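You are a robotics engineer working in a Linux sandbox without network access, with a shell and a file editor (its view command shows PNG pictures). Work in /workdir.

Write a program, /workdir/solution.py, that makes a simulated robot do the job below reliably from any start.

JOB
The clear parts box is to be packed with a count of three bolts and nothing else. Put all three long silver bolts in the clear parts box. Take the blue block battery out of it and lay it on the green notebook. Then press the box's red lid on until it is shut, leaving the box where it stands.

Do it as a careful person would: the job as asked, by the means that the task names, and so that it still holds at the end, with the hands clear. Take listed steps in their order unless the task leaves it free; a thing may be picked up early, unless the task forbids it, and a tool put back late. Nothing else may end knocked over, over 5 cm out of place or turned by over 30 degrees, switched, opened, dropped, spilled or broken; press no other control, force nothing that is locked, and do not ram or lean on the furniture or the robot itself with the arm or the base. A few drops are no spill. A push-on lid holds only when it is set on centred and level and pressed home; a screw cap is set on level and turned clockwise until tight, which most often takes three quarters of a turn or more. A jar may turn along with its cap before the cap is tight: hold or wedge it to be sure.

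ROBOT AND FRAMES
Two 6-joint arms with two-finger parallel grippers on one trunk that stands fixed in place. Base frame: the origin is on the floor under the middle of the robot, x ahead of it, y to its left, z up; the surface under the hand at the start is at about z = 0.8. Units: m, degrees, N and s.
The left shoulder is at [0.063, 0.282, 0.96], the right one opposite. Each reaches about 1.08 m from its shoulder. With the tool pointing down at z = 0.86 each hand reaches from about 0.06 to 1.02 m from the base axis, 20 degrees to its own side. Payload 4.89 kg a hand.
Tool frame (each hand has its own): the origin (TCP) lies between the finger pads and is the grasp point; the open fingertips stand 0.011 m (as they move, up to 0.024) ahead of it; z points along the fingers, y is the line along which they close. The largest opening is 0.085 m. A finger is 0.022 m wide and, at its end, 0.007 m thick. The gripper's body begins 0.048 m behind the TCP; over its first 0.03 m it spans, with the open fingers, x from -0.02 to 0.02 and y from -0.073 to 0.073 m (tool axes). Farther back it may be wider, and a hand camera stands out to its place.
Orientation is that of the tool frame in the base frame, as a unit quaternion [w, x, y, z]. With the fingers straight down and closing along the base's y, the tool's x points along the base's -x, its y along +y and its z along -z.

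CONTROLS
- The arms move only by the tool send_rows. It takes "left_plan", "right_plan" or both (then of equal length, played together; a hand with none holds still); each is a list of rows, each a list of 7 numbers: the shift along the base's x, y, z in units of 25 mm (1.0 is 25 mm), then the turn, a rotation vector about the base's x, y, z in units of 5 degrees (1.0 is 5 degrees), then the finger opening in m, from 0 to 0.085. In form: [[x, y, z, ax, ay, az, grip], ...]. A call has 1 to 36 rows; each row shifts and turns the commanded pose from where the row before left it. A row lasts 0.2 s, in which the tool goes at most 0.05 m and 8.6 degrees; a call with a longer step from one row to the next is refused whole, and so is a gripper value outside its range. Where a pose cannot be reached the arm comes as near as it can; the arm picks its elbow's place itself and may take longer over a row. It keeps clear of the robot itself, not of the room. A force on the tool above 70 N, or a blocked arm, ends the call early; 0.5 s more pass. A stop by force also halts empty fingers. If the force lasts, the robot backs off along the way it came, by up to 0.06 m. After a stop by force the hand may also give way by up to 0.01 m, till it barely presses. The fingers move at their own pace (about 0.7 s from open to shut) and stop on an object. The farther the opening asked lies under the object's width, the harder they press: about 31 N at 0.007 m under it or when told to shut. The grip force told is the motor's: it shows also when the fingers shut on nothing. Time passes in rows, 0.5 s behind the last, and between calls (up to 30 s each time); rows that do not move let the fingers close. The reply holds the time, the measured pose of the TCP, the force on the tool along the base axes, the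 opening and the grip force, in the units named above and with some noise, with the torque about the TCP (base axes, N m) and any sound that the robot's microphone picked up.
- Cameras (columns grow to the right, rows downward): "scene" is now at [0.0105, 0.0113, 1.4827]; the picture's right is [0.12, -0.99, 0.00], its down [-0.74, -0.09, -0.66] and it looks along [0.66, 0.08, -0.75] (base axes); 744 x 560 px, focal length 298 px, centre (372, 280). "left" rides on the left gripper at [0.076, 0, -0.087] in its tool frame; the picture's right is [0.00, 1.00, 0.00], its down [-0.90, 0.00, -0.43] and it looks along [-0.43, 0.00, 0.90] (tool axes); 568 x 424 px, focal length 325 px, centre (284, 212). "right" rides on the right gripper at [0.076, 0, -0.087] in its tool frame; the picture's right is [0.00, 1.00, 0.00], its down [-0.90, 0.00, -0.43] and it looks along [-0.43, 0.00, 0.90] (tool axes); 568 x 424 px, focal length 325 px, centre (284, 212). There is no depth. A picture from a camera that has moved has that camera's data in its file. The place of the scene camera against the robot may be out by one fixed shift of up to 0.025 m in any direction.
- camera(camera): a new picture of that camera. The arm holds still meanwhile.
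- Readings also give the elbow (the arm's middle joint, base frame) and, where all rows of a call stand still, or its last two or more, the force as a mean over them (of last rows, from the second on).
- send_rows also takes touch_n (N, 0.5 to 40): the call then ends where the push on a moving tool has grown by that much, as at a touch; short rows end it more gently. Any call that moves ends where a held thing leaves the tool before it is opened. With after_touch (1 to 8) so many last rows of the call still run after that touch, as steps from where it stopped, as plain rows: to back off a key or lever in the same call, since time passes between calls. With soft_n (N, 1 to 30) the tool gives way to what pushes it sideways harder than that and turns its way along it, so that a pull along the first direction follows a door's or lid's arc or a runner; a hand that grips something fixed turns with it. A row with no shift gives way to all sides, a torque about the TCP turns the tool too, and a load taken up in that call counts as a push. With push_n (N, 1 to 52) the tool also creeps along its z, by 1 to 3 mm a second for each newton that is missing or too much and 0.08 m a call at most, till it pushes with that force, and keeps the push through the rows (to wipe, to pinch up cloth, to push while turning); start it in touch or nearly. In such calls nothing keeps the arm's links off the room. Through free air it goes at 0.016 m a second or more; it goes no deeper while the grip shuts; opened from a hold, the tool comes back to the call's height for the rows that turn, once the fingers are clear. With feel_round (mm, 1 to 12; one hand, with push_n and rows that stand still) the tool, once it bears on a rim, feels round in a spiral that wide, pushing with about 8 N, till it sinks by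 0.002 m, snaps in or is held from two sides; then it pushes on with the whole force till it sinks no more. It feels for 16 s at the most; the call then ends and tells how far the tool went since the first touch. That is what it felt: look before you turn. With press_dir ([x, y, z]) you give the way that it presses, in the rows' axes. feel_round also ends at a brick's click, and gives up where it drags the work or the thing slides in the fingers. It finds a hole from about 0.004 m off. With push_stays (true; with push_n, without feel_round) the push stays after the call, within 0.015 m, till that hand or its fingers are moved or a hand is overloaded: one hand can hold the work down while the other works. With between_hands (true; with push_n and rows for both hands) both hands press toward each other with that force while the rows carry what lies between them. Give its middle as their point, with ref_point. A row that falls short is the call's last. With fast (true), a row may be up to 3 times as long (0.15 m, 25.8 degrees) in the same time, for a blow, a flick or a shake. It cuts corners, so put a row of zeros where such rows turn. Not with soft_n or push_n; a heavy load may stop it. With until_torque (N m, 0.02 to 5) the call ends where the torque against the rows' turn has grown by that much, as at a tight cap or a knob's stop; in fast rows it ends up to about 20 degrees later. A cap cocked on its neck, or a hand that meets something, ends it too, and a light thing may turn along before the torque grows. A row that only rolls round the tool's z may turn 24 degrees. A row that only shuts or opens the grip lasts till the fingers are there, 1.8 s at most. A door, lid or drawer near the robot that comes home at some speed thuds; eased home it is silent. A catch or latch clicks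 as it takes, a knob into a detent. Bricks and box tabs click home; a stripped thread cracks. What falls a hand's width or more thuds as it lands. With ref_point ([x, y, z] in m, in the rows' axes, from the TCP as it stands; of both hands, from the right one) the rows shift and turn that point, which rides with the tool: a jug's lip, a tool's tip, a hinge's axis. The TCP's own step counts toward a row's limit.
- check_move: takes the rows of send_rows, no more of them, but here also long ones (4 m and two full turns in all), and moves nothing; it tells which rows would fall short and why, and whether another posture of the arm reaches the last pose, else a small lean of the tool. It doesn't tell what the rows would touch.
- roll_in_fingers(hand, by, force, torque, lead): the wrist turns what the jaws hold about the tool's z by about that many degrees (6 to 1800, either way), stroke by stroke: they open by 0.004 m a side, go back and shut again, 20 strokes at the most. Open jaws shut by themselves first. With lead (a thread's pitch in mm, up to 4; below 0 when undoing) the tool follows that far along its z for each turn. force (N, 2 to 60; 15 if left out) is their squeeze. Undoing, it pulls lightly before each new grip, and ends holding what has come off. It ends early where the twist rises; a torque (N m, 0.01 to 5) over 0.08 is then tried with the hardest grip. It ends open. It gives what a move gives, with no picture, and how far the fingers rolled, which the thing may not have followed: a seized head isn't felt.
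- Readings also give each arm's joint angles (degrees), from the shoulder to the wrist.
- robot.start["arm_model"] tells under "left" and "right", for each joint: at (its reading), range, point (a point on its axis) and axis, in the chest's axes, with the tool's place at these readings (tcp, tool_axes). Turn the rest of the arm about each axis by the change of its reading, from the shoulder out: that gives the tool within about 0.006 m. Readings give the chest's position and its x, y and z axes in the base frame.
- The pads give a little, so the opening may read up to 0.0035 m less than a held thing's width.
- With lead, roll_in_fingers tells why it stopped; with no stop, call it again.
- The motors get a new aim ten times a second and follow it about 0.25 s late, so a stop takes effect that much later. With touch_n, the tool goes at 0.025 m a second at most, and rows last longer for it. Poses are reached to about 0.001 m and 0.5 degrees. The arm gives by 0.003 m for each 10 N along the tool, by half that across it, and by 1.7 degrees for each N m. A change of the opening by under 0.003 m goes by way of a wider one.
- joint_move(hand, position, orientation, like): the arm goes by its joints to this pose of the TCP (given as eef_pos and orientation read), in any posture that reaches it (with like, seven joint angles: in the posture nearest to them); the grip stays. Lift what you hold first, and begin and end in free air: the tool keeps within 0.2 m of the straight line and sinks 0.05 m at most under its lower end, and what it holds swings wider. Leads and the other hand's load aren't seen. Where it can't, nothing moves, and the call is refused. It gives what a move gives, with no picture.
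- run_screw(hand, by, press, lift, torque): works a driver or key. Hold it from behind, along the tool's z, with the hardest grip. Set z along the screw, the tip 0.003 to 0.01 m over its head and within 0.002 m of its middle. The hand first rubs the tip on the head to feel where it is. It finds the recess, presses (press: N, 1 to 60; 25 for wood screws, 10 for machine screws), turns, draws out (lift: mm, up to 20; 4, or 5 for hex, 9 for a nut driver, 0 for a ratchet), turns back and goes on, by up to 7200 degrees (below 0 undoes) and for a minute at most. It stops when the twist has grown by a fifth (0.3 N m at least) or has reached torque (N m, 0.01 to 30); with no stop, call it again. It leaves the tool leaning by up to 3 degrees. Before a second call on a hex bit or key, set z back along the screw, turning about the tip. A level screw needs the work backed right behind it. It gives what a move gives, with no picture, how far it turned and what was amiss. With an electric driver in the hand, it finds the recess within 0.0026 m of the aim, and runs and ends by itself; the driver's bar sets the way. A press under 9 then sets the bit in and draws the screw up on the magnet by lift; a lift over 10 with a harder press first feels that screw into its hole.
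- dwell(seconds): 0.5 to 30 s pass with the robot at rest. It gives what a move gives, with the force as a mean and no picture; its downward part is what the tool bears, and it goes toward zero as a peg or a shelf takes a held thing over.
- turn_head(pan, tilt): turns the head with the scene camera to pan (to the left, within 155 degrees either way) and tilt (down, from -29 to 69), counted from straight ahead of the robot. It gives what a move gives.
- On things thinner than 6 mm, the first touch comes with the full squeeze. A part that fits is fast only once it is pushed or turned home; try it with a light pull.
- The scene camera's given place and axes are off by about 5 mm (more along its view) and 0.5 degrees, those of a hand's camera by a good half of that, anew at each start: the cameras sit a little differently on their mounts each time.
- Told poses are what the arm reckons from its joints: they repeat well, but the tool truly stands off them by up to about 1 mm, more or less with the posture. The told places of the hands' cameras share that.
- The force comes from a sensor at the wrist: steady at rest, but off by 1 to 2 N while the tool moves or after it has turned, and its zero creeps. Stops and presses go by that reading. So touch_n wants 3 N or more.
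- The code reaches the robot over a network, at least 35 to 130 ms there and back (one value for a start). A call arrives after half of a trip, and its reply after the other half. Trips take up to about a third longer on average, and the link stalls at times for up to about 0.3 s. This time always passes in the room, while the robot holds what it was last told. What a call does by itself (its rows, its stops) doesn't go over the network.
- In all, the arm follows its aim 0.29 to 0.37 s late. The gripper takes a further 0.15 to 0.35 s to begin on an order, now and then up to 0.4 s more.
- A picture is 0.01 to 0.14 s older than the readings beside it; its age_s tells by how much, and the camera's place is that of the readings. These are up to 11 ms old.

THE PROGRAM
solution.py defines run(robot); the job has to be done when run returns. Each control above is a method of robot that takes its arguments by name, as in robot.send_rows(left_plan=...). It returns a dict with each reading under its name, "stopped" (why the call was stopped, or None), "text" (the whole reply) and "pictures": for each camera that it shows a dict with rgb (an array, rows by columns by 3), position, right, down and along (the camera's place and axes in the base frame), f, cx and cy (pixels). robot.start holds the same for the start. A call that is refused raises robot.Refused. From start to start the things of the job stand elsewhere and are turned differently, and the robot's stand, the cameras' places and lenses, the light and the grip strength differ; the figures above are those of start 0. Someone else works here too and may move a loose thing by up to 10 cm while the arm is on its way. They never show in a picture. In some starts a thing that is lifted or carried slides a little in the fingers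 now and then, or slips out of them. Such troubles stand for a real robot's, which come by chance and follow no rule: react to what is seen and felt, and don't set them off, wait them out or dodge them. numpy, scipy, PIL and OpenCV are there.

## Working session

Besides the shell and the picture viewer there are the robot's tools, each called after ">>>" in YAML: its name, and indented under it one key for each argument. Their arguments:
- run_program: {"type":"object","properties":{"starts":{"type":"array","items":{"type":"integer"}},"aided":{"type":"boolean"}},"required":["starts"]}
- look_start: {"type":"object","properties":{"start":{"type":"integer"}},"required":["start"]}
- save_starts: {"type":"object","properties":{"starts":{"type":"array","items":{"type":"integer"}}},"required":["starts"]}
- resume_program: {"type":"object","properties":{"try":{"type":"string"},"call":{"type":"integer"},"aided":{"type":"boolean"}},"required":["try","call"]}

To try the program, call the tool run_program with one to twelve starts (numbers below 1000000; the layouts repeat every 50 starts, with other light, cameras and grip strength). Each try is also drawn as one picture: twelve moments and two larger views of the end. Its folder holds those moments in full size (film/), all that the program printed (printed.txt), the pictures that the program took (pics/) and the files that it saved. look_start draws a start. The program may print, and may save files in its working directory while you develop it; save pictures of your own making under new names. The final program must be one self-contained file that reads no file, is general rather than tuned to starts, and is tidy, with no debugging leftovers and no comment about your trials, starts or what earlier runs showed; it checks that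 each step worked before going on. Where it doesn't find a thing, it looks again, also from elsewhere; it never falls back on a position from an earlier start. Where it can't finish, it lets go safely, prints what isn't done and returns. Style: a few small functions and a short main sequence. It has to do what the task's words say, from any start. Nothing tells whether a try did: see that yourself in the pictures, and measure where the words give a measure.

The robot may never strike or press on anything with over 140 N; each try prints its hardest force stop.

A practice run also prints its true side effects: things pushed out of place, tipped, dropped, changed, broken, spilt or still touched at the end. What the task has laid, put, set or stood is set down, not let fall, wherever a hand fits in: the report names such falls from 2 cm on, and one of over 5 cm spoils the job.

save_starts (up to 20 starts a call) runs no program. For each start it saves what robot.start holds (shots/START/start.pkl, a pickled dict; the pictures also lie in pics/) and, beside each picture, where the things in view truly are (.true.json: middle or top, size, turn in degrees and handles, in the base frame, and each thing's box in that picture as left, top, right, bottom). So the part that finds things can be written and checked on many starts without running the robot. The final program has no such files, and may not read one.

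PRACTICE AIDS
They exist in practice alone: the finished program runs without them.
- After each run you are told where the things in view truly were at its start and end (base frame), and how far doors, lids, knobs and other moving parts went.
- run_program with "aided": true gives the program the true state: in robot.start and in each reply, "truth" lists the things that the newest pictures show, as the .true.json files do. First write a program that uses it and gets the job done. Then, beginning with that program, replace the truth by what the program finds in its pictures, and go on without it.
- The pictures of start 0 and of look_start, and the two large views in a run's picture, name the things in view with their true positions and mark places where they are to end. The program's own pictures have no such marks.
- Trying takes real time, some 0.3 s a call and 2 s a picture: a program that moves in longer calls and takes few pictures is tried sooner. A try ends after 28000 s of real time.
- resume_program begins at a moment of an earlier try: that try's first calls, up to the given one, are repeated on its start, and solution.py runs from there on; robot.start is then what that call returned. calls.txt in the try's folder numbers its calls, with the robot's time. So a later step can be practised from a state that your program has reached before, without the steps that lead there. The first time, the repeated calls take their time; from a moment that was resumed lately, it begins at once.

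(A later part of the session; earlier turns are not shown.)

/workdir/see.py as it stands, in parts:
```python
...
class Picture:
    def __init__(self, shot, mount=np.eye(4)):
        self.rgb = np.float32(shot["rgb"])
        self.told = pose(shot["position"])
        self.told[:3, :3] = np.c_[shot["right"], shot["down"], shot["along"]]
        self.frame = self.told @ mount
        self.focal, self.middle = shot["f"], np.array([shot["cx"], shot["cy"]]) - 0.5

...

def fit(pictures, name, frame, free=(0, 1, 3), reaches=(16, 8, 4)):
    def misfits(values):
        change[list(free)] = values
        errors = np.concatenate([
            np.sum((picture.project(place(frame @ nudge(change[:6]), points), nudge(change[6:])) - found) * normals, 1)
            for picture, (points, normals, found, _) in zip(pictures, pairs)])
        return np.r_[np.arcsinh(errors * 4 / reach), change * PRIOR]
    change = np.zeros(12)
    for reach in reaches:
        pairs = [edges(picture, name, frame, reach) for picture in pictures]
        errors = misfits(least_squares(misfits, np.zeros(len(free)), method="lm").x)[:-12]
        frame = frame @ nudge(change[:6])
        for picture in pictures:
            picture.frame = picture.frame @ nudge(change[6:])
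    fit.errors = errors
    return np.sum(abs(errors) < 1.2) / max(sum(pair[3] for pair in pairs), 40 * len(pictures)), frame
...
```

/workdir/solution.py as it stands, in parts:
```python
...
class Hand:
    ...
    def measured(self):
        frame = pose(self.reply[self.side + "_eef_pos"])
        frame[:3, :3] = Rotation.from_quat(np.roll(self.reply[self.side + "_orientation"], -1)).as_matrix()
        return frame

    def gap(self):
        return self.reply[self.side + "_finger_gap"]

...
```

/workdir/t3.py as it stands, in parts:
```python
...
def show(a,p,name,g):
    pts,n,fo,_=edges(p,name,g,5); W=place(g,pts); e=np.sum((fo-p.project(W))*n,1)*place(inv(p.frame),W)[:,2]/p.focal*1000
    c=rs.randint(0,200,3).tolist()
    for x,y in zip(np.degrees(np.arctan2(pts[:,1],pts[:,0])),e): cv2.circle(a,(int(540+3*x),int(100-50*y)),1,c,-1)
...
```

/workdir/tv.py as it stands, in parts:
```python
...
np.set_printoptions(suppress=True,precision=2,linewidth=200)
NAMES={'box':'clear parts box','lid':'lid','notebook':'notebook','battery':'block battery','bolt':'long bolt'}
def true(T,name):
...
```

View /workdir/pics/a.png

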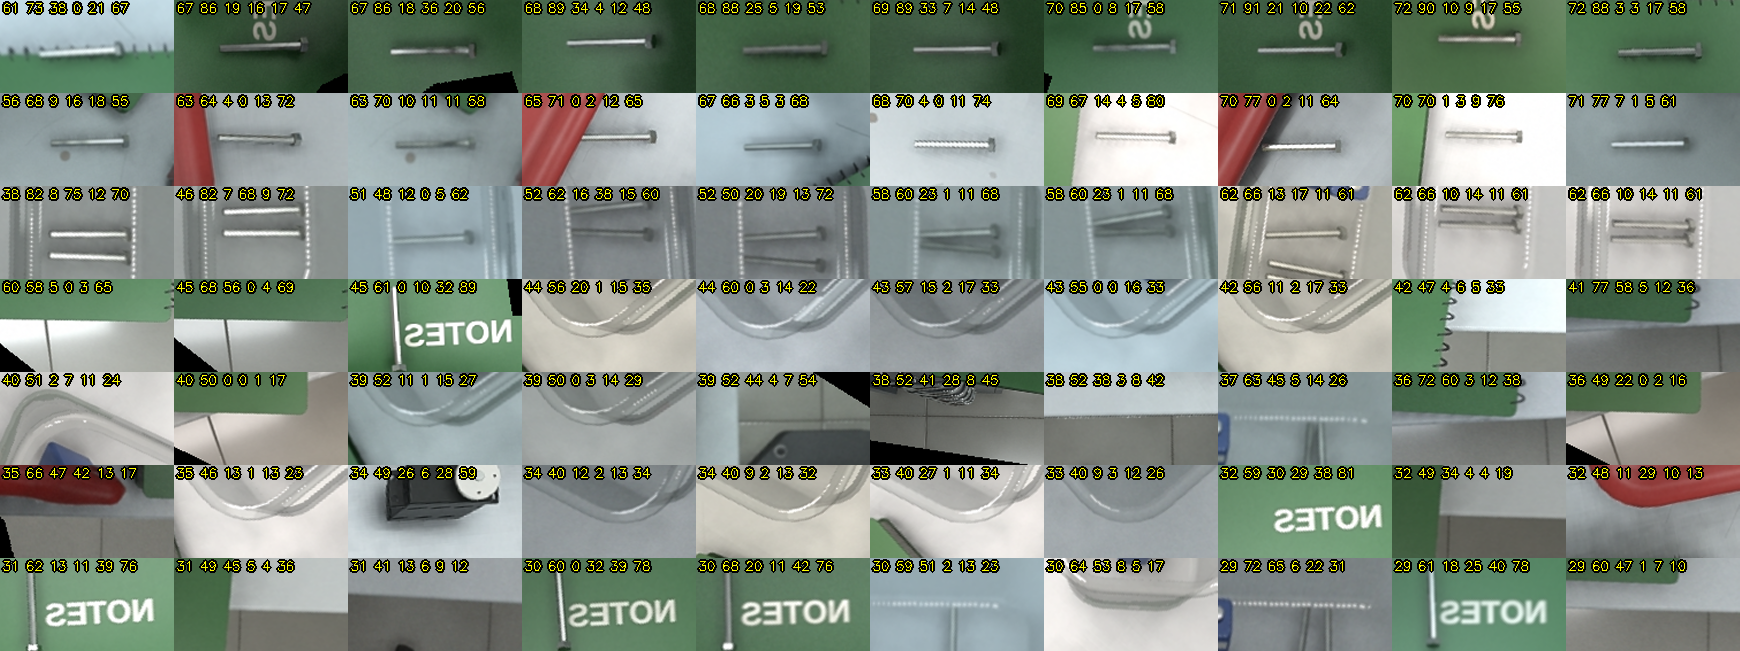

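```bash
cd /workdir && cat > core.py <<'E'
"""Pack three bolts into the clear parts box, lay its battery on the notebook and press its lid shut.

Poses are 4 x 4 frames in the base frame. The left hand works; the right one stands aside.
"""
from itertools import product

import cv2
import numpy as np
from numpy.linalg import inv, norm
from scipy import ndimage
from scipy.optimize import least_squares
from scipy.spatial.transform import Rotation

TABLE = 0.8
TRAVEL = TABLE + 0.11  # height of the TCP at which the fingers clear the box
OPEN = 0.085
BOLTS = 3
# Each body is a stack of rounded rectangles from the bottom up: length, width, corner radius, height.
BODIES = {
    "box": [(0.14, 0.07, 0.018, 0), (0.1625, 0.0908, 0.0265, 0.0595)],
    "lid": [(0.1698, 0.0978, 0.03, 0.01), (0.1698, 0.0978, 0.03, 0.0235), (0.1668, 0.0948, 0.0285, 0.027)],
    "notebook": [(0.15, 0.21, 0.002, 0.013)],
    "battery": [(0.026, 0.0175, 0.002, -0.022), (0.026, 0.0175, 0.002, 0.022)],
}
COLOURS = {"box": (-1, -1, -1), "lid": (1, -1, 0), "notebook": (-1, 2, -1), "battery": (-1, 0, 1)}
BOX_FLOOR = 0.004
LID_RESTING, LID_SHUT = 0.043, 0.0405  # height of the lid's foot over the box's
# What a fit may change: x, y, z (mm), yaw, pitch, roll (degrees) of the thing, then of the camera on its mount.
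ON_TABLE, ANY_POSE, MOUNT = [0, 1, 3], [0, 1, 2, 3, 4, 5], [6, 7, 8, 9, 10, 11]
STIFFNESS = np.repeat([0.05, 0.1, 0.5, 10], 3)


class Trouble(Exception):
    """A step cannot be finished."""


# Geometry

def pose(xyz=(0, 0, 0), yaw=0, pitch=0, roll=0):
    frame = np.eye(4)
    frame[:3, :3] = Rotation.from_euler("ZYX", [yaw, pitch, roll], degrees=True).as_matrix()
    frame[:3, 3] = xyz
    return frame


def tool(xyz, heading=0, lean=0):
    """A hand pointing down with its camera opposite the heading; lean swings the fingertips toward the heading."""
    return pose(xyz, heading, 180 - lean)


def raised(frame, by):
    return pose((0, 0, by)) @ frame


def place(frame, points):
    return np.asarray(points) @ frame[:3, :3].T + frame[:3, 3]


def apart(a, b):
    return norm((a - b)[:2, 3])


def yaw_of(frame, near=0):
    """The direction of the frame's x axis, or its reverse if that is closer to near."""
    return (np.degrees(np.arctan2(frame[1, 0], frame[0, 0])) - near + 90) % 180 - 90 + near


def tilt_of(frame):
    return np.degrees(np.arccos(min(abs(frame[2, 2]), 1)))


def outward(frame):
    """The same symmetric thing with its x axis pointing away from the robot."""
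    return frame if frame[:2, 0] @ frame[:2, 3] > 0 else frame @ pose(yaw=180)


def heading_and_tilt(frame):
    """A hand's orientation in terms that can be interpolated without winding the wrist past its stop."""
    turn = Rotation.from_matrix(frame[:3, :3] * [-1, 1, -1])
    heading = (2 * np.degrees(np.arctan2(*turn.as_quat()[2:])) + 200) % 360 - 200
    return np.r_[heading, (turn * Rotation.from_euler("z", -heading, degrees=True)).as_rotvec(degrees=True)]


def corners(body):
    angles = np.radians(np.add.outer([0, 90, 180, 270], np.linspace(0.01, 89.99, 7)).ravel())
    ways = np.c_[np.cos(angles), np.sin(angles)]
    return np.vstack([np.c_[np.sign(ways) * [length / 2 - radius, width / 2 - radius] + ways * radius, [z] * len(ways)]
                      for length, width, radius, z in body])


def beside(things, name, points):
    """How far points lie outside a thing's side wall (negative within it)."""
    x, y, z = place(inv(things[name]), points).T
    *sizes, heights = np.transpose(BODIES[name])
    length, width, radius = (np.interp(z, heights, size) for size in sizes)
    over = np.array([abs(x) - length / 2, abs(y) - width / 2]) + radius
    return norm(np.maximum(over, 0), axis=0) + np.minimum(over.max(0), 0) - radius


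def top(things, name):
    return things[name][2, 3] + BODIES[name][-1][3]


def grounded(things, frame):
    """The frame moved down onto the surface under it."""
    if beside(things, "notebook", frame[:3, 3]) < 0.002:
        return raised(frame, top(things, "notebook") - frame[2, 3])
    return raised(frame, TABLE + BOX_FLOOR * (beside(things, "box", frame[:3, 3]) < 0) - frame[2, 3])


def fingertips(opening):
    """The middle between the fingertips in the tool frame."""
    return pose((0, 0, np.interp(opening, [0, 0.02, 0.045, 0.065, OPEN], [0.024, 0.0236, 0.0215, 0.0175, 0.011])))


def finger(opening, side):
    """Points on one finger and its links, in the tool frame."""
    back = np.linspace(0, 0.1, 21)
    half = np.interp(back, [0.03, 0.042, 0.085, 0.09], [0.011, 0.02, 0.02, 0.038])
    outer = np.interp(back, [0.02, 0.037, 0.048, 0.087], [*(opening / 2 + np.array([0.008, 0.016, 0.031])), 0.068])
    points = [np.c_[x * half, side * (opening / 2 + y * (outer - opening / 2)), -back]
              for x, y in product((-1, 0, 1), (0, 0.5, 1))]
    return place(fingertips(opening), np.vstack(points))


def room(things, grip, opening):
    """The least distance between the fingers and the things that stand around a grip."""
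    points = place(grip, np.vstack([finger(opening, side) for side in (-1, 1)]))
    middle, gaps = (grip @ fingertips(opening))[:3, 3], []
    for name in ("box", "notebook", "lid"):
        side, above = beside(things, name, points), points[:, 2] - top(things, name)
        if beside(things, name, middle) > 0:
            gaps.append(np.maximum(side, above).min())
        elif name == "box":
            gaps.append(np.maximum(-side - 0.004, above).min())
    return min(gaps)


# Seeing

class Picture:
    def __init__(self, shot, mount=np.eye(4)):
        self.rgb = np.float32(shot["rgb"])
        self.told = pose(shot["position"])
        self.told[:3, :3] = np.c_[shot["right"], shot["down"], shot["along"]]
        self.frame = self.told @ mount
        self.focal, self.middle = shot["f"], np.array([shot["cx"], shot["cy"]]) - 0.5
        pale = self.rgb.min(2)
        self.white = np.median(self.rgb[pale >= np.percentile(pale, 85)], axis=0)

    def project(self, points, shift=np.eye(4)):
        seen = place(inv(self.frame @ shift), points)
        return self.middle + self.focal * seen[..., :2] / np.maximum(seen[..., 2:], 0.01)

    def sample(self, pixels):
        """Colours at a grid of pixels; NaN where the picture shows nothing."""
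        return cv2.remap(self.rgb, np.float32(pixels), None, cv2.INTER_LINEAR, borderValue=[np.nan] * 3)

    def flat(self, plane, half, cell):
        """A true-to-scale view of a square on a plane, and the place of each of its cells."""
        steps = np.arange(-round(half / cell), round(half / cell) + 1) * cell
        points = place(plane, np.dstack(np.meshgrid(steps, steps, 0)))
        return self.sample(self.project(points)), points

    def tint(self, colours, name):
        """A value that is higher on the thing than around it. The clear box only dims a pale ground."""
        values = colours @ np.float32(COLOURS[name])
        if name == "box":
            values[(colours < 0.5 * self.white).any(-1)] = np.nan
        return values


def match(picture, name, guess, half, cell):
    """Slide and turn a thing's outline around a guess: the share of it that lies on edges at best, and where."""
    shape = corners(BODIES[name])
    plane = pose((*guess[:2, 3], place(guess, shape)[:, 2].max()))
    size = int(1.6 * norm(shape, axis=1).max() / cell)
    view, points = picture.flat(plane, half + size * cell, cell)
    down, right = np.nan_to_num(np.gradient(cv2.GaussianBlur(picture.tint(view, name), (3, 3), 1)))
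    steep = np.hypot(down, right) + 3
    flux = -np.gradient(down / steep, axis=0) - np.gradient(right / steep, axis=1)
    eye, best = place(inv(plane), picture.frame[:3, 3]), (0, guess)
    for yaw in range(0, 180, 5):
        turned = pose(yaw=yaw) @ inv(plane) @ guess
        rays = place(turned, shape) - eye
        outline = cv2.convexHull(np.int32(np.round((eye - rays * eye[2] / rays[:, 2:])[:, :2] / cell + size)))
        kernel = cv2.fillConvexPoly(np.zeros((2 * size + 1,) * 2, np.float32), outline, 1 / cv2.arcLength(outline, True))
        _, score, _, (column, row) = cv2.minMaxLoc(cv2.filter2D(flux, -1, kernel)[size:-size, size:-size])
        if score > best[0]:
            best = score, pose(points[row + size, column + size]) @ turned
    return best


def best_match(picture, name, guesses, half, cell=0.004):
    return max((match(picture, name, guess, half, cell) for guess in guesses), key=lambda found: found[0])


def edges(picture, name, frame, reach):
    """Points on a thing's outline, their normals in the picture, the outermost edge along each, and how many show."""
    shape = corners(BODIES[name])
    pixels = picture.project(place(frame, shape))
    hull = cv2.convexHull(np.float32(pixels), returnPoints=False).ravel()
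    hull = np.r_[hull, hull[0]]
    sides = np.diff(pixels[hull], axis=0)
    way = np.r_[0, np.cumsum(norm(sides, axis=1))]
    stations = np.linspace(0, way[-1], 240, endpoint=False)
    points = np.transpose([np.interp(stations, way, axis) for axis in shape[hull].T])
    normals = (sides[:, ::-1] * [1, -1] / np.diff(way)[:, None])[np.digitize(stations, way) - 1]
    lines = picture.project(place(frame, points))[:, None] - normals[:, None] * np.arange(-reach, reach, 0.2)[:, None]
    rise = ndimage.gaussian_filter1d(picture.tint(picture.sample(lines), name), 4, order=1, truncate=2.5)
    shown = np.isfinite(rise[:, rise.shape[1] // 2])
    rise = np.nan_to_num(rise)
    peaks = (rise == ndimage.maximum_filter1d(rise, 11)) & (rise > np.maximum(0.4 * rise.max(1, keepdims=True), 0.8))
    found = shown & peaks.any(1)
    return points[found], normals[found], lines[found, peaks[found].argmax(1)], shown.sum()


def fit(pictures, name, frame, free, reaches=(16, 8, 4, 4)):
    """Pull a thing's outline onto the edges in the pictures: the share of it that then agrees, and its pose."""
    def changes(values):
        change = np.zeros(12)
        change[free] = values
        return [pose(part[:3] / 1000, *part[3:]) for part in (change[:6], change[6:])]

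    def misfits(values):
        thing, camera = changes(values)
        errors = [np.sum((picture.project(place(frame @ thing, points), camera) - found) * normals, 1)
                  for picture, (points, normals, found, _) in zip(pictures, outlines)]
        return np.r_[values * STIFFNESS[free], np.arcsinh(np.concatenate(errors) * 4 / reach)]

    for reach in reaches:
        outlines = [edges(picture, name, frame, reach) for picture in pictures]
        result = least_squares(misfits, np.zeros(len(free)), method="lm")
        thing, camera = changes(result.x)
        frame = frame @ thing
        for picture in pictures:
            picture.frame = picture.frame @ camera
    return np.sum(abs(result.fun[len(free):]) < 1.2) / sum(max(outline[3], 40) for outline in outlines), frame


def ridges(looks, axis):
    """From 0 to 1: how much each cell differs alike from both of its neighbours 4 cells away."""
    contrast = (looks - np.roll(looks, 4, axis)) * (looks - np.roll(looks, -4, axis))
    height = np.sqrt(np.maximum(contrast @ np.ones(3, np.float32), 0))
    return height / (height + 0.08)


def both_ways(values, distance, axis):
    return np.array([np.roll(values, distance, axis), np.roll(values, -distance, axis)])


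def bolt_scores(view, white):
    """For a millimetre grid: how well a grey shank fits along the rows, and how much it all looks like a bolt."""
    hidden = cv2.dilate(np.float32(np.isnan(view[..., 0])), np.ones((9, 9)))
    view = np.log((np.nan_to_num(view) + 15) / (white + 15)) @ np.float32([[1 / 3] * 3, [2, -2, 0], [1.2, 1.2, -2.4]]).T
    looks = cv2.blur(view, (5, 1))
    along, across = ridges(looks, 0), ridges(cv2.blur(view, (1, 2)), 1)
    silver = along * (looks[..., 0] > -1) * (np.hypot(looks[..., 1], looks[..., 2]) < 0.4) * (1 - hidden)
    shank = (cv2.erode(cv2.dilate(silver, np.ones((3, 1))), np.ones((1, 33))) + cv2.blur(silver, (43, 3))) / 2
    head = both_ways(cv2.dilate(cv2.blur(across, (3, 7)), np.ones((3, 7))), 19, 1).max(0)
    lines = cv2.erode(cv2.dilate(np.maximum(along, hidden), np.ones((3, 1))), np.ones((1, 11)))
    too_long = both_ways(cv2.dilate(lines, np.ones((13, 1))), 31, 1).max(0)
    bristles = both_ways(cv2.blur(lines, (33, 7)), 12, 0).mean(0)
    letters = 1.8 * cv2.blur(across, (29, 13))
    return shank, 0.7 * shank + 0.3 * head - 0.7 * np.max([too_long, bristles, letters], axis=0) ** 2


def find_bolts(picture, near, half, least=0.5):
    """The bolts that a picture shows within half of a place, the clearest first."""
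    bars = []
    for yaw in range(0, 180, 4):
        view, points = picture.flat(pose((*near[:2, 3], TABLE + 0.01), yaw), half + 0.04, 0.001)
        shank, score = bolt_scores(view, picture.white)
        peaks = (shank > 0.4) & (shank == cv2.dilate(shank, np.ones((5, 21))))
        bars += [(*values, pose(point, yaw)) for *values, point in zip(shank[peaks], score[peaks], points[peaks])]
    distinct = []
    for _, score, bar in sorted(bars, key=lambda found: -found[0]):
        if all(norm(place(inv(other), bar[:3, 3]) / [0.03, 0.006, 1]) > 1 for _, other in distinct):
            distinct.append((score, bar))
    distinct.sort(key=lambda found: -found[0])
    return [bar for score, bar in distinct if score > least and apart(bar, near) < half]


# Moving

class Hand:
    def __init__(self, robot, side):
        self.robot, self.side, self.reply = robot, side, robot.start
        self.opening, self.mount = OPEN, np.eye(4)

    def frame(self):
        frame = pose(self.reply[self.side + "_eef_pos"])
        frame[:3, :3] = Rotation.from_quat(np.roll(self.reply[self.side + "_orientation"], -1)).as_matrix()
        return frame

    def gap(self):
        return self.reply[self.side + "_finger_gap"]

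    def rows(self, goals, step, turn_step):
        rows = []
        for a, b in zip([self.frame(), *goals], goals):
            shift, first, last = b[:3, 3] - a[:3, 3], heading_and_tilt(a), heading_and_tilt(b)
            count = int(max(norm(shift) / step, norm(last - first) / turn_step)) + 1
            way = np.linspace(first, last, count + 1)
            turns = Rotation.from_rotvec(way[:, 1:], degrees=True) * Rotation.from_euler("z", way[:, :1], degrees=True)
            rows += [np.r_[shift / count / 0.025, turn / 5, self.opening].tolist()
                     for turn in (turns[1:] * turns[:-1].inv()).as_rotvec(degrees=True)]
        return rows

    def reaches(self, goal):
        try:
            return "short" not in self.robot.check_move(**{self.side + "_plan": self.rows(self.way(goal), 1, 60)})["text"]
        except self.robot.Refused:
            return False

    def move(self, *goals, step=0.035, **options):
        """Go through the goals in straight lines; False if something stopped the hand."""
        rows = self.rows(goals, step, min(7, 400 * step))
        for first in range(0, len(rows), 36):
            self.reply = self.robot.send_rows(**{self.side + "_plan": rows[first:first + 36]}, **options)
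            if self.reply["stopped"]:
                return False
        return True

    def way(self, goal):
        return [raised(end, TRAVEL - end[2, 3]) for end in (self.frame(), goal) if end[2, 3] < TRAVEL] + [goal]

    def travel(self, goal):
        return self.move(*self.way(goal))

    def hover(self, goal):
        return self.travel(raised(goal, max(TRAVEL - goal[2, 3], 0.04)))

    def feel(self, *goals, step=0.003, force=3):
        """Move gently; True if the hand touched something before the end."""
        return not self.move(*goals, step=step, touch_n=force)

    def grip(self, opening):
        self.opening = min(opening, OPEN)
        self.reply = self.robot.send_rows(**{self.side + "_plan": [[0] * 6 + [self.opening]]})
        return self.gap()

    def let_go(self):
        self.grip(self.gap() + 0.008)
        self.hover(self.frame())

    def look(self):
        """A picture from the hand's camera, with the fingers blanked out."""
        picture = Picture(self.robot.camera(camera=self.side)["pictures"][self.side], self.mount)
        for side in (-1, 1):
            outline = cv2.convexHull(np.int32(picture.project(place(self.frame(), finger(self.gap(), side)))))
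            for thickness in (cv2.FILLED, 12):
                cv2.drawContours(picture.rgb, [outline], 0, [np.nan] * 3, thickness)
        return picture

    def view(self, near, height, heading=135):
        """Look straight down at a place from a height over the table, as near to the heading as the arm can."""
        for lean, turn in product((-15, 5, 25), (0, -25, -60, 45, -100, 90, 180)):
            goal = tool((*near[:2, 3], TABLE + height), heading + turn, lean) @ pose((-0.076, 0, 0.087))
            if self.reaches(goal):
                self.opening = OPEN
                self.travel(goal)
                break
        return self.look()


def choose_grip(hand, things, grips):
    """Of (grip, opening) pairs in order of preference, the first in reach that has room, or else the roomiest."""
    for grip, opening in sorted(grips, key=lambda pair: -min(round(room(things, *pair), 3), 0.003)):
        if hand.reaches(grip):
            return grip, opening
    raise Trouble("a thing lies out of reach")


# Finding

def spot(robot, name):
    """A thing's rough place, from the head camera."""
    guesses = [pose((x, y, TABLE)) for x, y in product(np.arange(0.4, 1.1, 0.2), np.arange(-0.5, 0.6, 0.2))]
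    for pan in (0, -25, 25):
        robot.turn_head(pan=pan, tilt=42)
        score, frame = best_match(Picture(robot.camera(camera="scene")["pictures"]["scene"]), name, guesses, 0.1)
        if score > 0.68:
            return frame
    raise Trouble(f"the {name} is not to be seen")


def locate(hand, things, name, height, heading=135):
    """Measure a thing from straight above, following it if it has moved; gives the picture."""
    for _ in range(5):
        picture = hand.view(things[name], height, heading)
        lifts, free = ((0, 0.02, 0.045), ANY_POSE) if name == "lid" else ((0,), ON_TABLE)
        score, frame = best_match(picture, name, [pose((*things[name][:2, 3], TABLE + lift)) for lift in lifts], 0.15)
        if score < 0.45:
            hand.travel(tool((0.5, 0.35, 1.15)))
            things[name] = spot(hand.robot, name)
            continue
        centred = apart(frame, things[name]) < 0.025
        things[name] = outward(fit([picture], name, frame, free)[1])
        if centred:
            return picture
    raise Trouble(f"the {name} could not be measured")


def survey(hand, things):
    """Find the things, and learn from three views of the lid how the camera truly sits on the hand."""
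    Hand(hand.robot, "right").travel(tool((0.35, -0.55, 1.1)))
    hand.travel(tool((0.5, 0.35, 1.15)))
    things.update({name: spot(hand.robot, name) for name in ("box", "notebook", "lid")})
    for _ in range(4):
        pictures = [locate(hand, things, "lid", *view) for view in ((0.3, -135), (0.23, 20), (0.26, 110))]
        agreement, things["lid"] = fit(pictures, "lid", pose((*things["lid"][:2, 3], TABLE), yaw_of(things["lid"])), ON_TABLE + MOUNT)
        if agreement > 0.85:
            hand.mount = inv(pictures[0].told) @ pictures[0].frame
            locate(hand, things, "box", 0.26)
            return
    raise Trouble("the views of the lid do not agree")


# The bolts

def loose_bolts(things, picture, near, half):
    return [bolt for bolt in find_bolts(picture, near, half) if beside(things, "box", bolt[:3, 3]) > 0]


def next_bolt(hand, things):
    """A bolt outside the box, confirmed from close by: on the notebook first, then all around it and the box."""
    def views():
        yield locate(hand, things, "notebook", 0.34, 110), things["notebook"]
        middle = pose((things["notebook"] + things["box"])[:3, 3] / 2, yaw_of(things["box"]))
        for heading, x, y in product((135, 45), (0, -0.12, 0.12, -0.24, 0.24), (0, -0.1, 0.1)):
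            near = middle @ pose((x, y, 0))
            yield hand.view(near, 0.27, heading), near

    for picture, near in views():
        for bolt in loose_bolts(things, picture, near, 0.16):
            confirmed = loose_bolts(things, hand.view(bolt, 0.22, 110), bolt, 0.03)
            if confirmed:
                return grounded(things, confirmed[0])
    return None


def bolt_grips(bolt):
    """Across the shank if there is room, else askew, else end to end."""
    styles = ((0, 0.02), (0, 0.012), (35, 0.032), (-35, 0.032), (90, 0.056))
    for (skew, opening), lean, shift, flip in product(styles, (0, -12, 12), (0, 0.008, -0.008), (0, -180)):
        tips = tool(bolt[:3, 3], yaw_of(bolt @ pose(yaw=skew), 60) + flip, lean) @ pose((shift, 0, 0))
        lowest = place(tips, [[-0.011, 0, 0], [0.011, 0, 0]])[:, 2].min()
        if bolt[2, 3] - lowest < 0.001:
            yield raised(tips, bolt[2, 3] - lowest) @ inv(fingertips(opening)), opening


def pick_bolt(hand, things, bolt):
    grip, hand.opening = choose_grip(hand, things, bolt_grips(bolt))
    hand.hover(grip)
    if not hand.feel(raised(grip, 0.006), step=0.005):
        hand.feel(raised(grip, -0.016), step=0.002)
    if hand.frame()[2, 3] > grip[2, 3] + 0.015:
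        return False
    hand.grip(0)
    return hand.hover(hand.frame()) and hand.gap() > 0.002


def put_bolt(hand, things, slot):
    """Lower the held bolt to the box's floor beside the battery; False if it was lost on the way."""
    def release():
        return things["box"] @ tool((slot, 0, BOX_FLOOR + 0.01), 90, -20) @ inv(fingertips(0))

    for _ in range(3):
        if not hand.hover(release()) or hand.gap() < 0.002:
            return False
        picture = hand.look()
        score, frame = match(picture, "box", things["box"], 0.12, 0.004)
        before, things["box"] = things["box"], outward(fit([picture], "box", frame, ON_TABLE)[1])
        if apart(before, things["box"]) < 0.004:
            break
    hand.feel(release(), step=0.005)
    return True


def pack_bolts(hand, things):
    packed = 0
    for _ in range(20):
        bolt = next_bolt(hand, things)
        if bolt is None:
            break
        if pick_bolt(hand, things, bolt):
            if hand.gap() > 0.02:
                set_down(hand, raised(hand.frame(), 0), things["notebook"])
            else:
                packed += put_bolt(hand, things, 0.024 - 0.007 * packed)
        hand.let_go()
        picture = locate(hand, things, "box", 0.24)
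        seen = sum(beside(things, "box", bolt[:3, 3]) < 0 for bolt in find_bolts(picture, things["box"], 0.08))
        packed = max(packed, seen)
        if packed >= BOLTS:
            return
    raise Trouble(f"only {packed} of the bolts are known to be in the box")


def set_down(hand, grip, on):
    goal = tool((*on[:2, 3], TABLE), heading_and_tilt(grip)[0])
    hand.hover(goal)
    hand.feel(goal)


# The battery

def find_battery(hand, things, near):
    """The battery's pose, standing or lying."""
    postures = [pose((0, 0, 0.022)), pose((0, 0, 0.009), roll=90), pose((0, 0, 0.013), pitch=90)]
    for start in (near, things["box"], things["notebook"], (things["box"] + things["notebook"]) / 2):
        for height in (0.28, 0.24, 0.24):
            picture = hand.view(start, height)
            ground = grounded(things, pose((*start[:2, 3], TABLE)))
            score, frame = best_match(picture, "battery", [ground @ posture for posture in postures], 0.16, 0.0015)
            if score < 0.6:
                break
            if apart(frame, start) < 0.015:
                return frame
            start = frame
    raise Trouble("the battery is not to be seen")


def battery_grips(battery):
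    """A standing battery is taken aslant, so that the hand can tip it flat; a lying one from above."""
    if tilt_of(battery) < 45:
        for yaw in (-90, 90, 0, 180):
            yield battery @ pose(yaw=yaw) @ tool((-0.003, 0, 0.009), 0, 28) @ inv(fingertips(0.03)), 0.042 if yaw % 180 else 0.034
    else:
        along = np.degrees(np.arctan2(battery[1, 2], battery[0, 2]))
        for (turn, opening), lean in product(((0, 0.036), (180, 0.036), (90, 0.06), (-90, 0.06)), (0, 15, -15)):
            yield tool(battery[:3, 3], along + turn, lean) @ inv(fingertips(0.03)), opening


def lay_battery(hand, things, battery):
    """Pick the battery up and lay it on the notebook; False if it was missed or lost on the way."""
    grip, hand.opening = choose_grip(hand, things, battery_grips(battery))
    hand.hover(grip)
    hand.feel(grip, step=0.005)
    if hand.grip(0) < 0.014:
        return False
    goal = tool(place(things["notebook"], (0, 0, 0.022)), 100, -62 if tilt_of(battery) < 45 else 0)
    goal = goal @ pose(-place(inv(hand.frame()), battery[:3, 3]))
    lifted = raised(hand.frame(), 0.085)
    over = pose((*(goal - lifted)[:2, 3], 0)) @ lifted
    if not hand.move(lifted, over, raised(goal, 0.03)) or hand.gap() < 0.014:
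        return False
    return hand.feel(raised(goal, -0.008)) and hand.gap() > 0.014


def move_battery(hand, things):
    battery = find_battery(hand, things, things["box"])
    for _ in range(8):
        laid = lay_battery(hand, things, battery)
        near = hand.frame()
        hand.let_go()
        locate(hand, things, "notebook", 0.34, 110)
        battery = find_battery(hand, things, near)
        if laid and tilt_of(battery) > 45 and beside(things, "notebook", battery[:3, 3]) < -0.02:
            return
        locate(hand, things, "box", 0.24)
    raise Trouble("the battery does not lie on the notebook")


# The lid

TAB_GRIP = tool((-0.094, 0, 0.025), 180)  # in the lid's frame: the fingers pinch the edges of one end tab


def pick_lid(hand, things):
    grip, hand.opening = choose_grip(hand, things, [(things["lid"] @ pose(yaw=yaw) @ TAB_GRIP, 0.065) for yaw in (0, 180)])
    hand.hover(grip)
    agreement, lid = fit([hand.look()], "lid", grip @ inv(TAB_GRIP), ON_TABLE)
    if agreement < 0.7:
        return False
    grip = lid @ TAB_GRIP
    hand.move(grip @ pose((0, 0, -0.03)))
    hand.feel(grip)
    hand.grip(0.056)
    return abs(hand.grip(0) - 0.05) < 0.003


def held_lid(hand):
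    """The lid's pose in the tool frame, or None if it is gone."""
    if hand.gap() < 0.04:
        return None
    agreement, lid = fit([hand.look()], "lid", hand.frame() @ inv(TAB_GRIP), ANY_POSE, (40, 30, 16, 8, 4, 4))
    return inv(hand.frame()) @ lid if agreement > 0.6 else None


def seat_lid(hand, things):
    """Carry the held lid over the box, checking how it sits in the fingers, and set it on the rim."""
    seat = raised(things["box"], LID_RESTING)
    hand.move(raised(hand.frame(), 0.05), step=0.02)
    for goal in (seat @ pose((-0.2, 0, 0.045)), raised(seat, 0.045), raised(seat, 0.024)):
        held = held_lid(hand)
        if held is None or not hand.move(goal @ inv(held), step=0.025):
            return False
    held = held_lid(hand)
    if held is None:
        return False
    hand.move(raised(seat, 0.021) @ inv(held))
    return hand.feel(raised(seat, -0.003) @ inv(held), step=0.0015, force=4)


def press_lid(hand, things):
    """Press the lid's middle with the shut fingers; True if it snapped."""
    goal = things["box"] @ tool((0, 0, LID_SHUT + 0.023), 90, -15) @ pose((0.011, 0, 0)) @ inv(fingertips(0))
    hand.opening = 0
    hand.travel(raised(goal, 0.02))
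    hand.feel(raised(goal, -0.012), step=0.002, force=35)
    snapped = "snap" in str(hand.reply.get("heard"))
    hand.hover(goal)
    return snapped


def close_box(hand, things):
    for _ in range(10):
        locate(hand, things, "lid", 0.29, 110)
        on_box = inv(things["box"]) @ things["lid"]
        if norm(on_box[:2, 3]) < 0.005 and tilt_of(on_box) < 2 and on_box[2, 3] < LID_RESTING + 0.003:
            snapped = press_lid(hand, things)
            locate(hand, things, "lid", 0.29, 110)
            if snapped:
                return
            continue
        if norm(on_box[:2, 3]) > 0.1:
            locate(hand, things, "box", 0.22)
        if pick_lid(hand, things):
            seat_lid(hand, things)
            things["lid"] = hand.frame() @ inv(TAB_GRIP)
        hand.let_go()
    raise Trouble("the lid did not snap shut")


STEPS = [("finding the things", survey), ("putting the bolts in the box", pack_bolts),
         ("laying the battery on the notebook", move_battery), ("shutting the lid", close_box)]


def run(robot):
    hand, things = Hand(robot, "left"), {}
    for number, (_, step) in enumerate(STEPS):
        try:
            step(hand, things)
        except (Trouble, robot.Refused) as trouble:
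            print(f"Stopped: {trouble}. Not done: " + ", ".join(name for name, _ in STEPS[number:]) + ".")
            break
    hand.let_go()
E
cat > dev.py <<'E'


# ---- development wrapper ----
import pickle, time, traceback
np.set_printoptions(suppress=True, precision=1, linewidth=220)
def log(*a): print(*a, file=open('log.txt', 'a'))
def fmt(v):
    if isinstance(v, np.ndarray) and v.shape == (4, 4):
        a = heading_and_tilt(v) if v[2, 2] < -0.2 else Rotation.from_matrix(v[:3, :3]).as_euler('ZYX', degrees=True)
        return '<%.1f %.1f %.1f|%.1f %.1f %.1f>' % (*v[:3, 3] * 1000, *a)
    if isinstance(v, (list, tuple)): return '[' + ' '.join(map(fmt, v)) + ']'
    if isinstance(v, (float, np.floating)): return '%.4g' % v
    if isinstance(v, (Picture, Hand, dict)): return ''
    return str(v)
SHOTS, STATE = [], {'truth': [], 'seen': []}
def traced(name, show=()):
    f = globals()[name]
    def g(*a, **k):
        r = f(*a, **k); log(name, *[fmt(a[i]) for i in show], '->', fmt(r)); return r
    globals()[name] = g
for n, s in dict(best_match=[1], fit=[1], find_bolts=[], choose_grip=[], pick_bolt=[], put_bolt=[], find_battery=[], lay_battery=[], pick_lid=[], held_lid=[], seat_lid=[], press_lid=[]).items():
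    if n in globals(): traced(n, s)
_move, _grip, _look = Hand.move, Hand.grip, Hand.look
def move(self, *goals, **k):
    ok = _move(self, *goals, **k); r = self.reply; s = r['stopped'] or ''
    log('  t%.0f' % r['clock'], 'feel' if 'touch_n' in k else 'move', fmt(self.frame()), 'err', (self.frame() - goals[-1])[:3, 3] * 1000, 'gap', self.gap(), 'F', np.round(r[self.side + '_force']), 'TOUCH' if 'as was asked' in s else 'SLIP' if 'left the tool' in s else s[:90], r.get('heard') or '')
    return ok
def grip(self, o):
    g = _grip(self, o); log('  grip %.4f ->' % o, g, 'F', np.round(self.reply[self.side + '_force']), self.reply['stopped'] or '', self.reply.get('heard') or ''); return g
def look(self):
    STATE['hand'] = self; p = _look(self)
    SHOTS.append((traceback.extract_stack()[-2].name + '<' + traceback.extract_stack()[-3].name, STATE['shot'], STATE['truth'], self.frame()[:3, 3], self.frame()[:3, :3], self.gap(), self.mount))
    log('  look #%d' % (len(SHOTS) - 1), SHOTS[-1][0])
    return p
Hand.move, Hand.grip, Hand.look = move, grip, look
class Spy:
    def __init__(s, r): s.r = r
    def __getattr__(s, n): return getattr(s.r, n)
    def camera(s, camera):
        o = s.r.camera(camera=camera); STATE['shot'] = o['pictures'][camera]; STATE['truth'] = o.get('truth') or []
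        for t in STATE['truth']:
            if t['name'] in ('lid', 'long bolt', 'block battery', 'notebook', 'clear parts box') and 'yaw' in t:
                k = (t['name'], t['centre'], t['yaw'], t['tilt'])
                if k not in STATE['seen']: STATE['seen'].append(k); log('      TRUE', *k)
        return o
_run = run
def run(robot):
    t0 = time.process_time()
    try: globals().get('experiment', _run)(Spy(robot))
    finally:
        log('cpu', round(time.process_time() - t0), 'shots', len(SHOTS)); pickle.dump(SHOTS, open('shots.pkl', 'wb'))
E
cat core.py dev.py > solution.py && python3 -c "import solution" && df -h . | tail -1
```

```text
/dev/vda        252G  2.2G   80G   3% /
```

>>> run_program:
  starts: [0]
  aided: true

```text
start 0: the program crashed; ended at 3 s after 1 calls; force stops 0; side effects: none; picture: runs/012_start0/film.png
truly, at the start (base frame, m): long bolt middle [0.63, -0.009, 0.817], turned 127.0 degrees; clear parts box middle [0.87, 0.12, 0.83], turned -135.0 degrees; long bolt middle [0.69, -0.09, 0.817], turned 127.0 degrees; long bolt middle [0.694, 0.038, 0.817], turned 127.0 degrees; block battery middle [0.845, 0.096, 0.828], turned -135.0 degrees; notebook middle [0.693, -0.027, 0.806], turned -143.0 degrees; lid middle [0.583, -0.216, 0.818], turned -135.0 degrees; pliers middle [0.638, -0.327, 0.808], turned -143.0 degrees; cross screwdriver middle [0.788, -0.18, 0.815], turned -131.0 degrees; hand brush middle [0.462, -0.169, 0.818], turned -132.0 degrees; black fan lead middle [0.801, -0.369, 0.802]; insulating tape middle [0.644, -0.502, 0.809], turned -135.0 degrees; black banana plug middle [0.916, -0.259, 0.804], turned -135.0 degrees; fan rotor middle [0.912, -0.459, 0.848], turned to 0.0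 degrees (shut 0.0, open 360.0); red fan lead middle [0.934, -0.348, 0.802]; test fan middle [0.912, -0.459, 0.844], turned -135.0 degrees
truly, at the end (base frame, m): long bolt middle [0.63, -0.009, 0.817], turned 127.0 degrees; clear parts box middle [0.87, 0.12, 0.83], turned -135.0 degrees; long bolt middle [0.69, -0.09, 0.817], turned 127.0 degrees; long bolt middle [0.694, 0.038, 0.817], turned 127.0 degrees; block battery middle [0.845, 0.096, 0.828], turned -135.0 degrees; notebook middle [0.693, -0.027, 0.806], turned -143.0 degrees; insulating tape middle [0.644, -0.502, 0.809], turned -135.0 degrees
truly, parts that move: fan rotor turns from 0 (shut) to 360 (open) degrees: 0 at the start, 0 to 0 on the way, 0 at the end
Traceback (most recent call last):
  File "solution.py", line 698, in run
    try: globals().get('experiment', _run)(Spy(robot))
         ~~~~~~~~~~~~~~~~~~~~~~~~~~~~~~~~~^^^^^^^^^^^^
  File "solution.py", line 645, in run
    step(hand, things)
    ~~~~^^^^^^^^^^^^^^
  File "solution.py", line 407, in survey
    Hand(hand.robot, "right").travel(tool((0.35, -0.55, 1.1)))
    ~~~~~~~~~~~~~~~~~~~~~~~~~~~~~~~~^^^^^^^^^^^^^^^^^^^^^^^^^^
  File "solution.py", line 329, in travel
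    return self.move(*self.way(goal))
           ~~~~~~~~~^^^^^^^^^^^^^^^^^
  File "solution.py", line 675, in move
    log('  t%.0f' % r['clock'], 'feel' if 'touch_n' in k else 'move', fmt(self.frame()), 'err', (self.frame() - goals[-1])[:3, 3] * 1000, 'gap', self.gap(), 'F', np.round(r[self.side + '_force']), 'TOUCH' if 'as was asked' in s else 'SLIP' if 'left the tool' in s else s[:90], r.get('heard') or '')
                                                                      ~~~^^^^^^^^^^^^^^
  File "solution.py", line 659, in fmt
    return '<%.1f %.1f %.1f|%.1f %.1f %.1f>' % (*v[:3, 3] * 1000, *a)
           ~~~~~~~~~~~~~~~~~~~~~~~~~~~~~~~~~~^~~~~~~~~~~~~~~~~~~~~~~~
TypeError: not all arguments converted during string formatting
```

```bash
cd /workdir && sed -i 's/a = heading_and_tilt(v) if/a = heading_and_tilt(v)[:3] if/' dev.py && cat core.py dev.py > solution.py
```

```text
(no output)
```

>>> run_program:
  starts: [0]
  aided: true

```text
start 0: the program ran to its end; ended at 272 s after 193 calls; force stops 0; side effects: none; picture: runs/013_start0/film.png
truly, at the start (base frame, m): long bolt middle [0.63, -0.009, 0.817], turned 127.0 degrees; clear parts box middle [0.87, 0.12, 0.83], turned -135.0 degrees; long bolt middle [0.69, -0.09, 0.817], turned 127.0 degrees; long bolt middle [0.694, 0.038, 0.817], turned 127.0 degrees; block battery middle [0.845, 0.096, 0.828], turned -135.0 degrees; notebook middle [0.693, -0.027, 0.806], turned -143.0 degrees; lid middle [0.583, -0.216, 0.818], turned -135.0 degrees; pliers middle [0.638, -0.327, 0.808], turned -143.0 degrees; cross screwdriver middle [0.788, -0.18, 0.815], turned -131.0 degrees; hand brush middle [0.462, -0.169, 0.818], turned -132.0 degrees; black fan lead middle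 [0.801, -0.369, 0.802]; insulating tape middle [0.644, -0.502, 0.809], turned -135.0 degrees; black banana plug middle [0.916, -0.259, 0.804], turned -135.0 degrees; fan rotor middle [0.912, -0.459, 0.848], turned to 0.0 degrees (shut 0.0, open 360.0); red fan lead middle [0.934, -0.348, 0.802]; test fan middle [0.912, -0.459, 0.844], turned -135.0 degrees
truly, at the end (base frame, m): clear parts box middle [0.871, 0.123, 0.83], turned -137.0 degrees; block battery middle [0.69, -0.026, 0.826], turned 106.0 degrees; notebook middle [0.693, -0.027, 0.806], turned -143.0 degrees; lid middle [0.871, 0.123, 0.859], turned -137.0 degrees; hex key middle [0.979, 0.018, 0.802], turned -125.0 degrees; spare servo middle [0.926, -0.085, 0.821], turned -150.0 degrees; spare servo middle [1.004, -0.085, 0.821], turned -110.0 degrees; cross screwdriver middle [0.788, -0.18, 0.815], turned -131.0 degrees; controller board middle [1.156, -0.001, 0.807], turned -133.0 degrees; burnt out servo middle [0.979, -0.166, 0.82], turned -127.0 degrees; insulating tape middle [0.644, -0.502, 0.809], turned -135.0 degrees; breadboard middle [1.14, -0.067, 0.804], turned -129.0 degrees
truly, parts that move: fan rotor turns from 0 (shut) to 360 (open) degrees: 0 at the start, 0 to 0 on the way, 0 at the end; top tool cabinet drawer slides from 0 (shut) to 315 (open) mm: 0 at the start, 0 to 0 on the way, 0 at the end; second tool cabinet drawer slides from 0 (shut) to 315 (open) mm: 0 at the start, 0 to 0 on the way, 0 at the end
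solution.py:668: UserWarning: Gimbal lock detected. Setting third angle to zero since it is not possible to uniquely determine all angles.
  r = f(*a, **k); log(name, *[fmt(a[i]) for i in show], '->', fmt(r)); return r
solution.py:559: UserWarning: Gimbal lock detected. Setting third angle to zero since it is not possible to uniquely determine all angles.
  battery = find_battery(hand, things, near)
```

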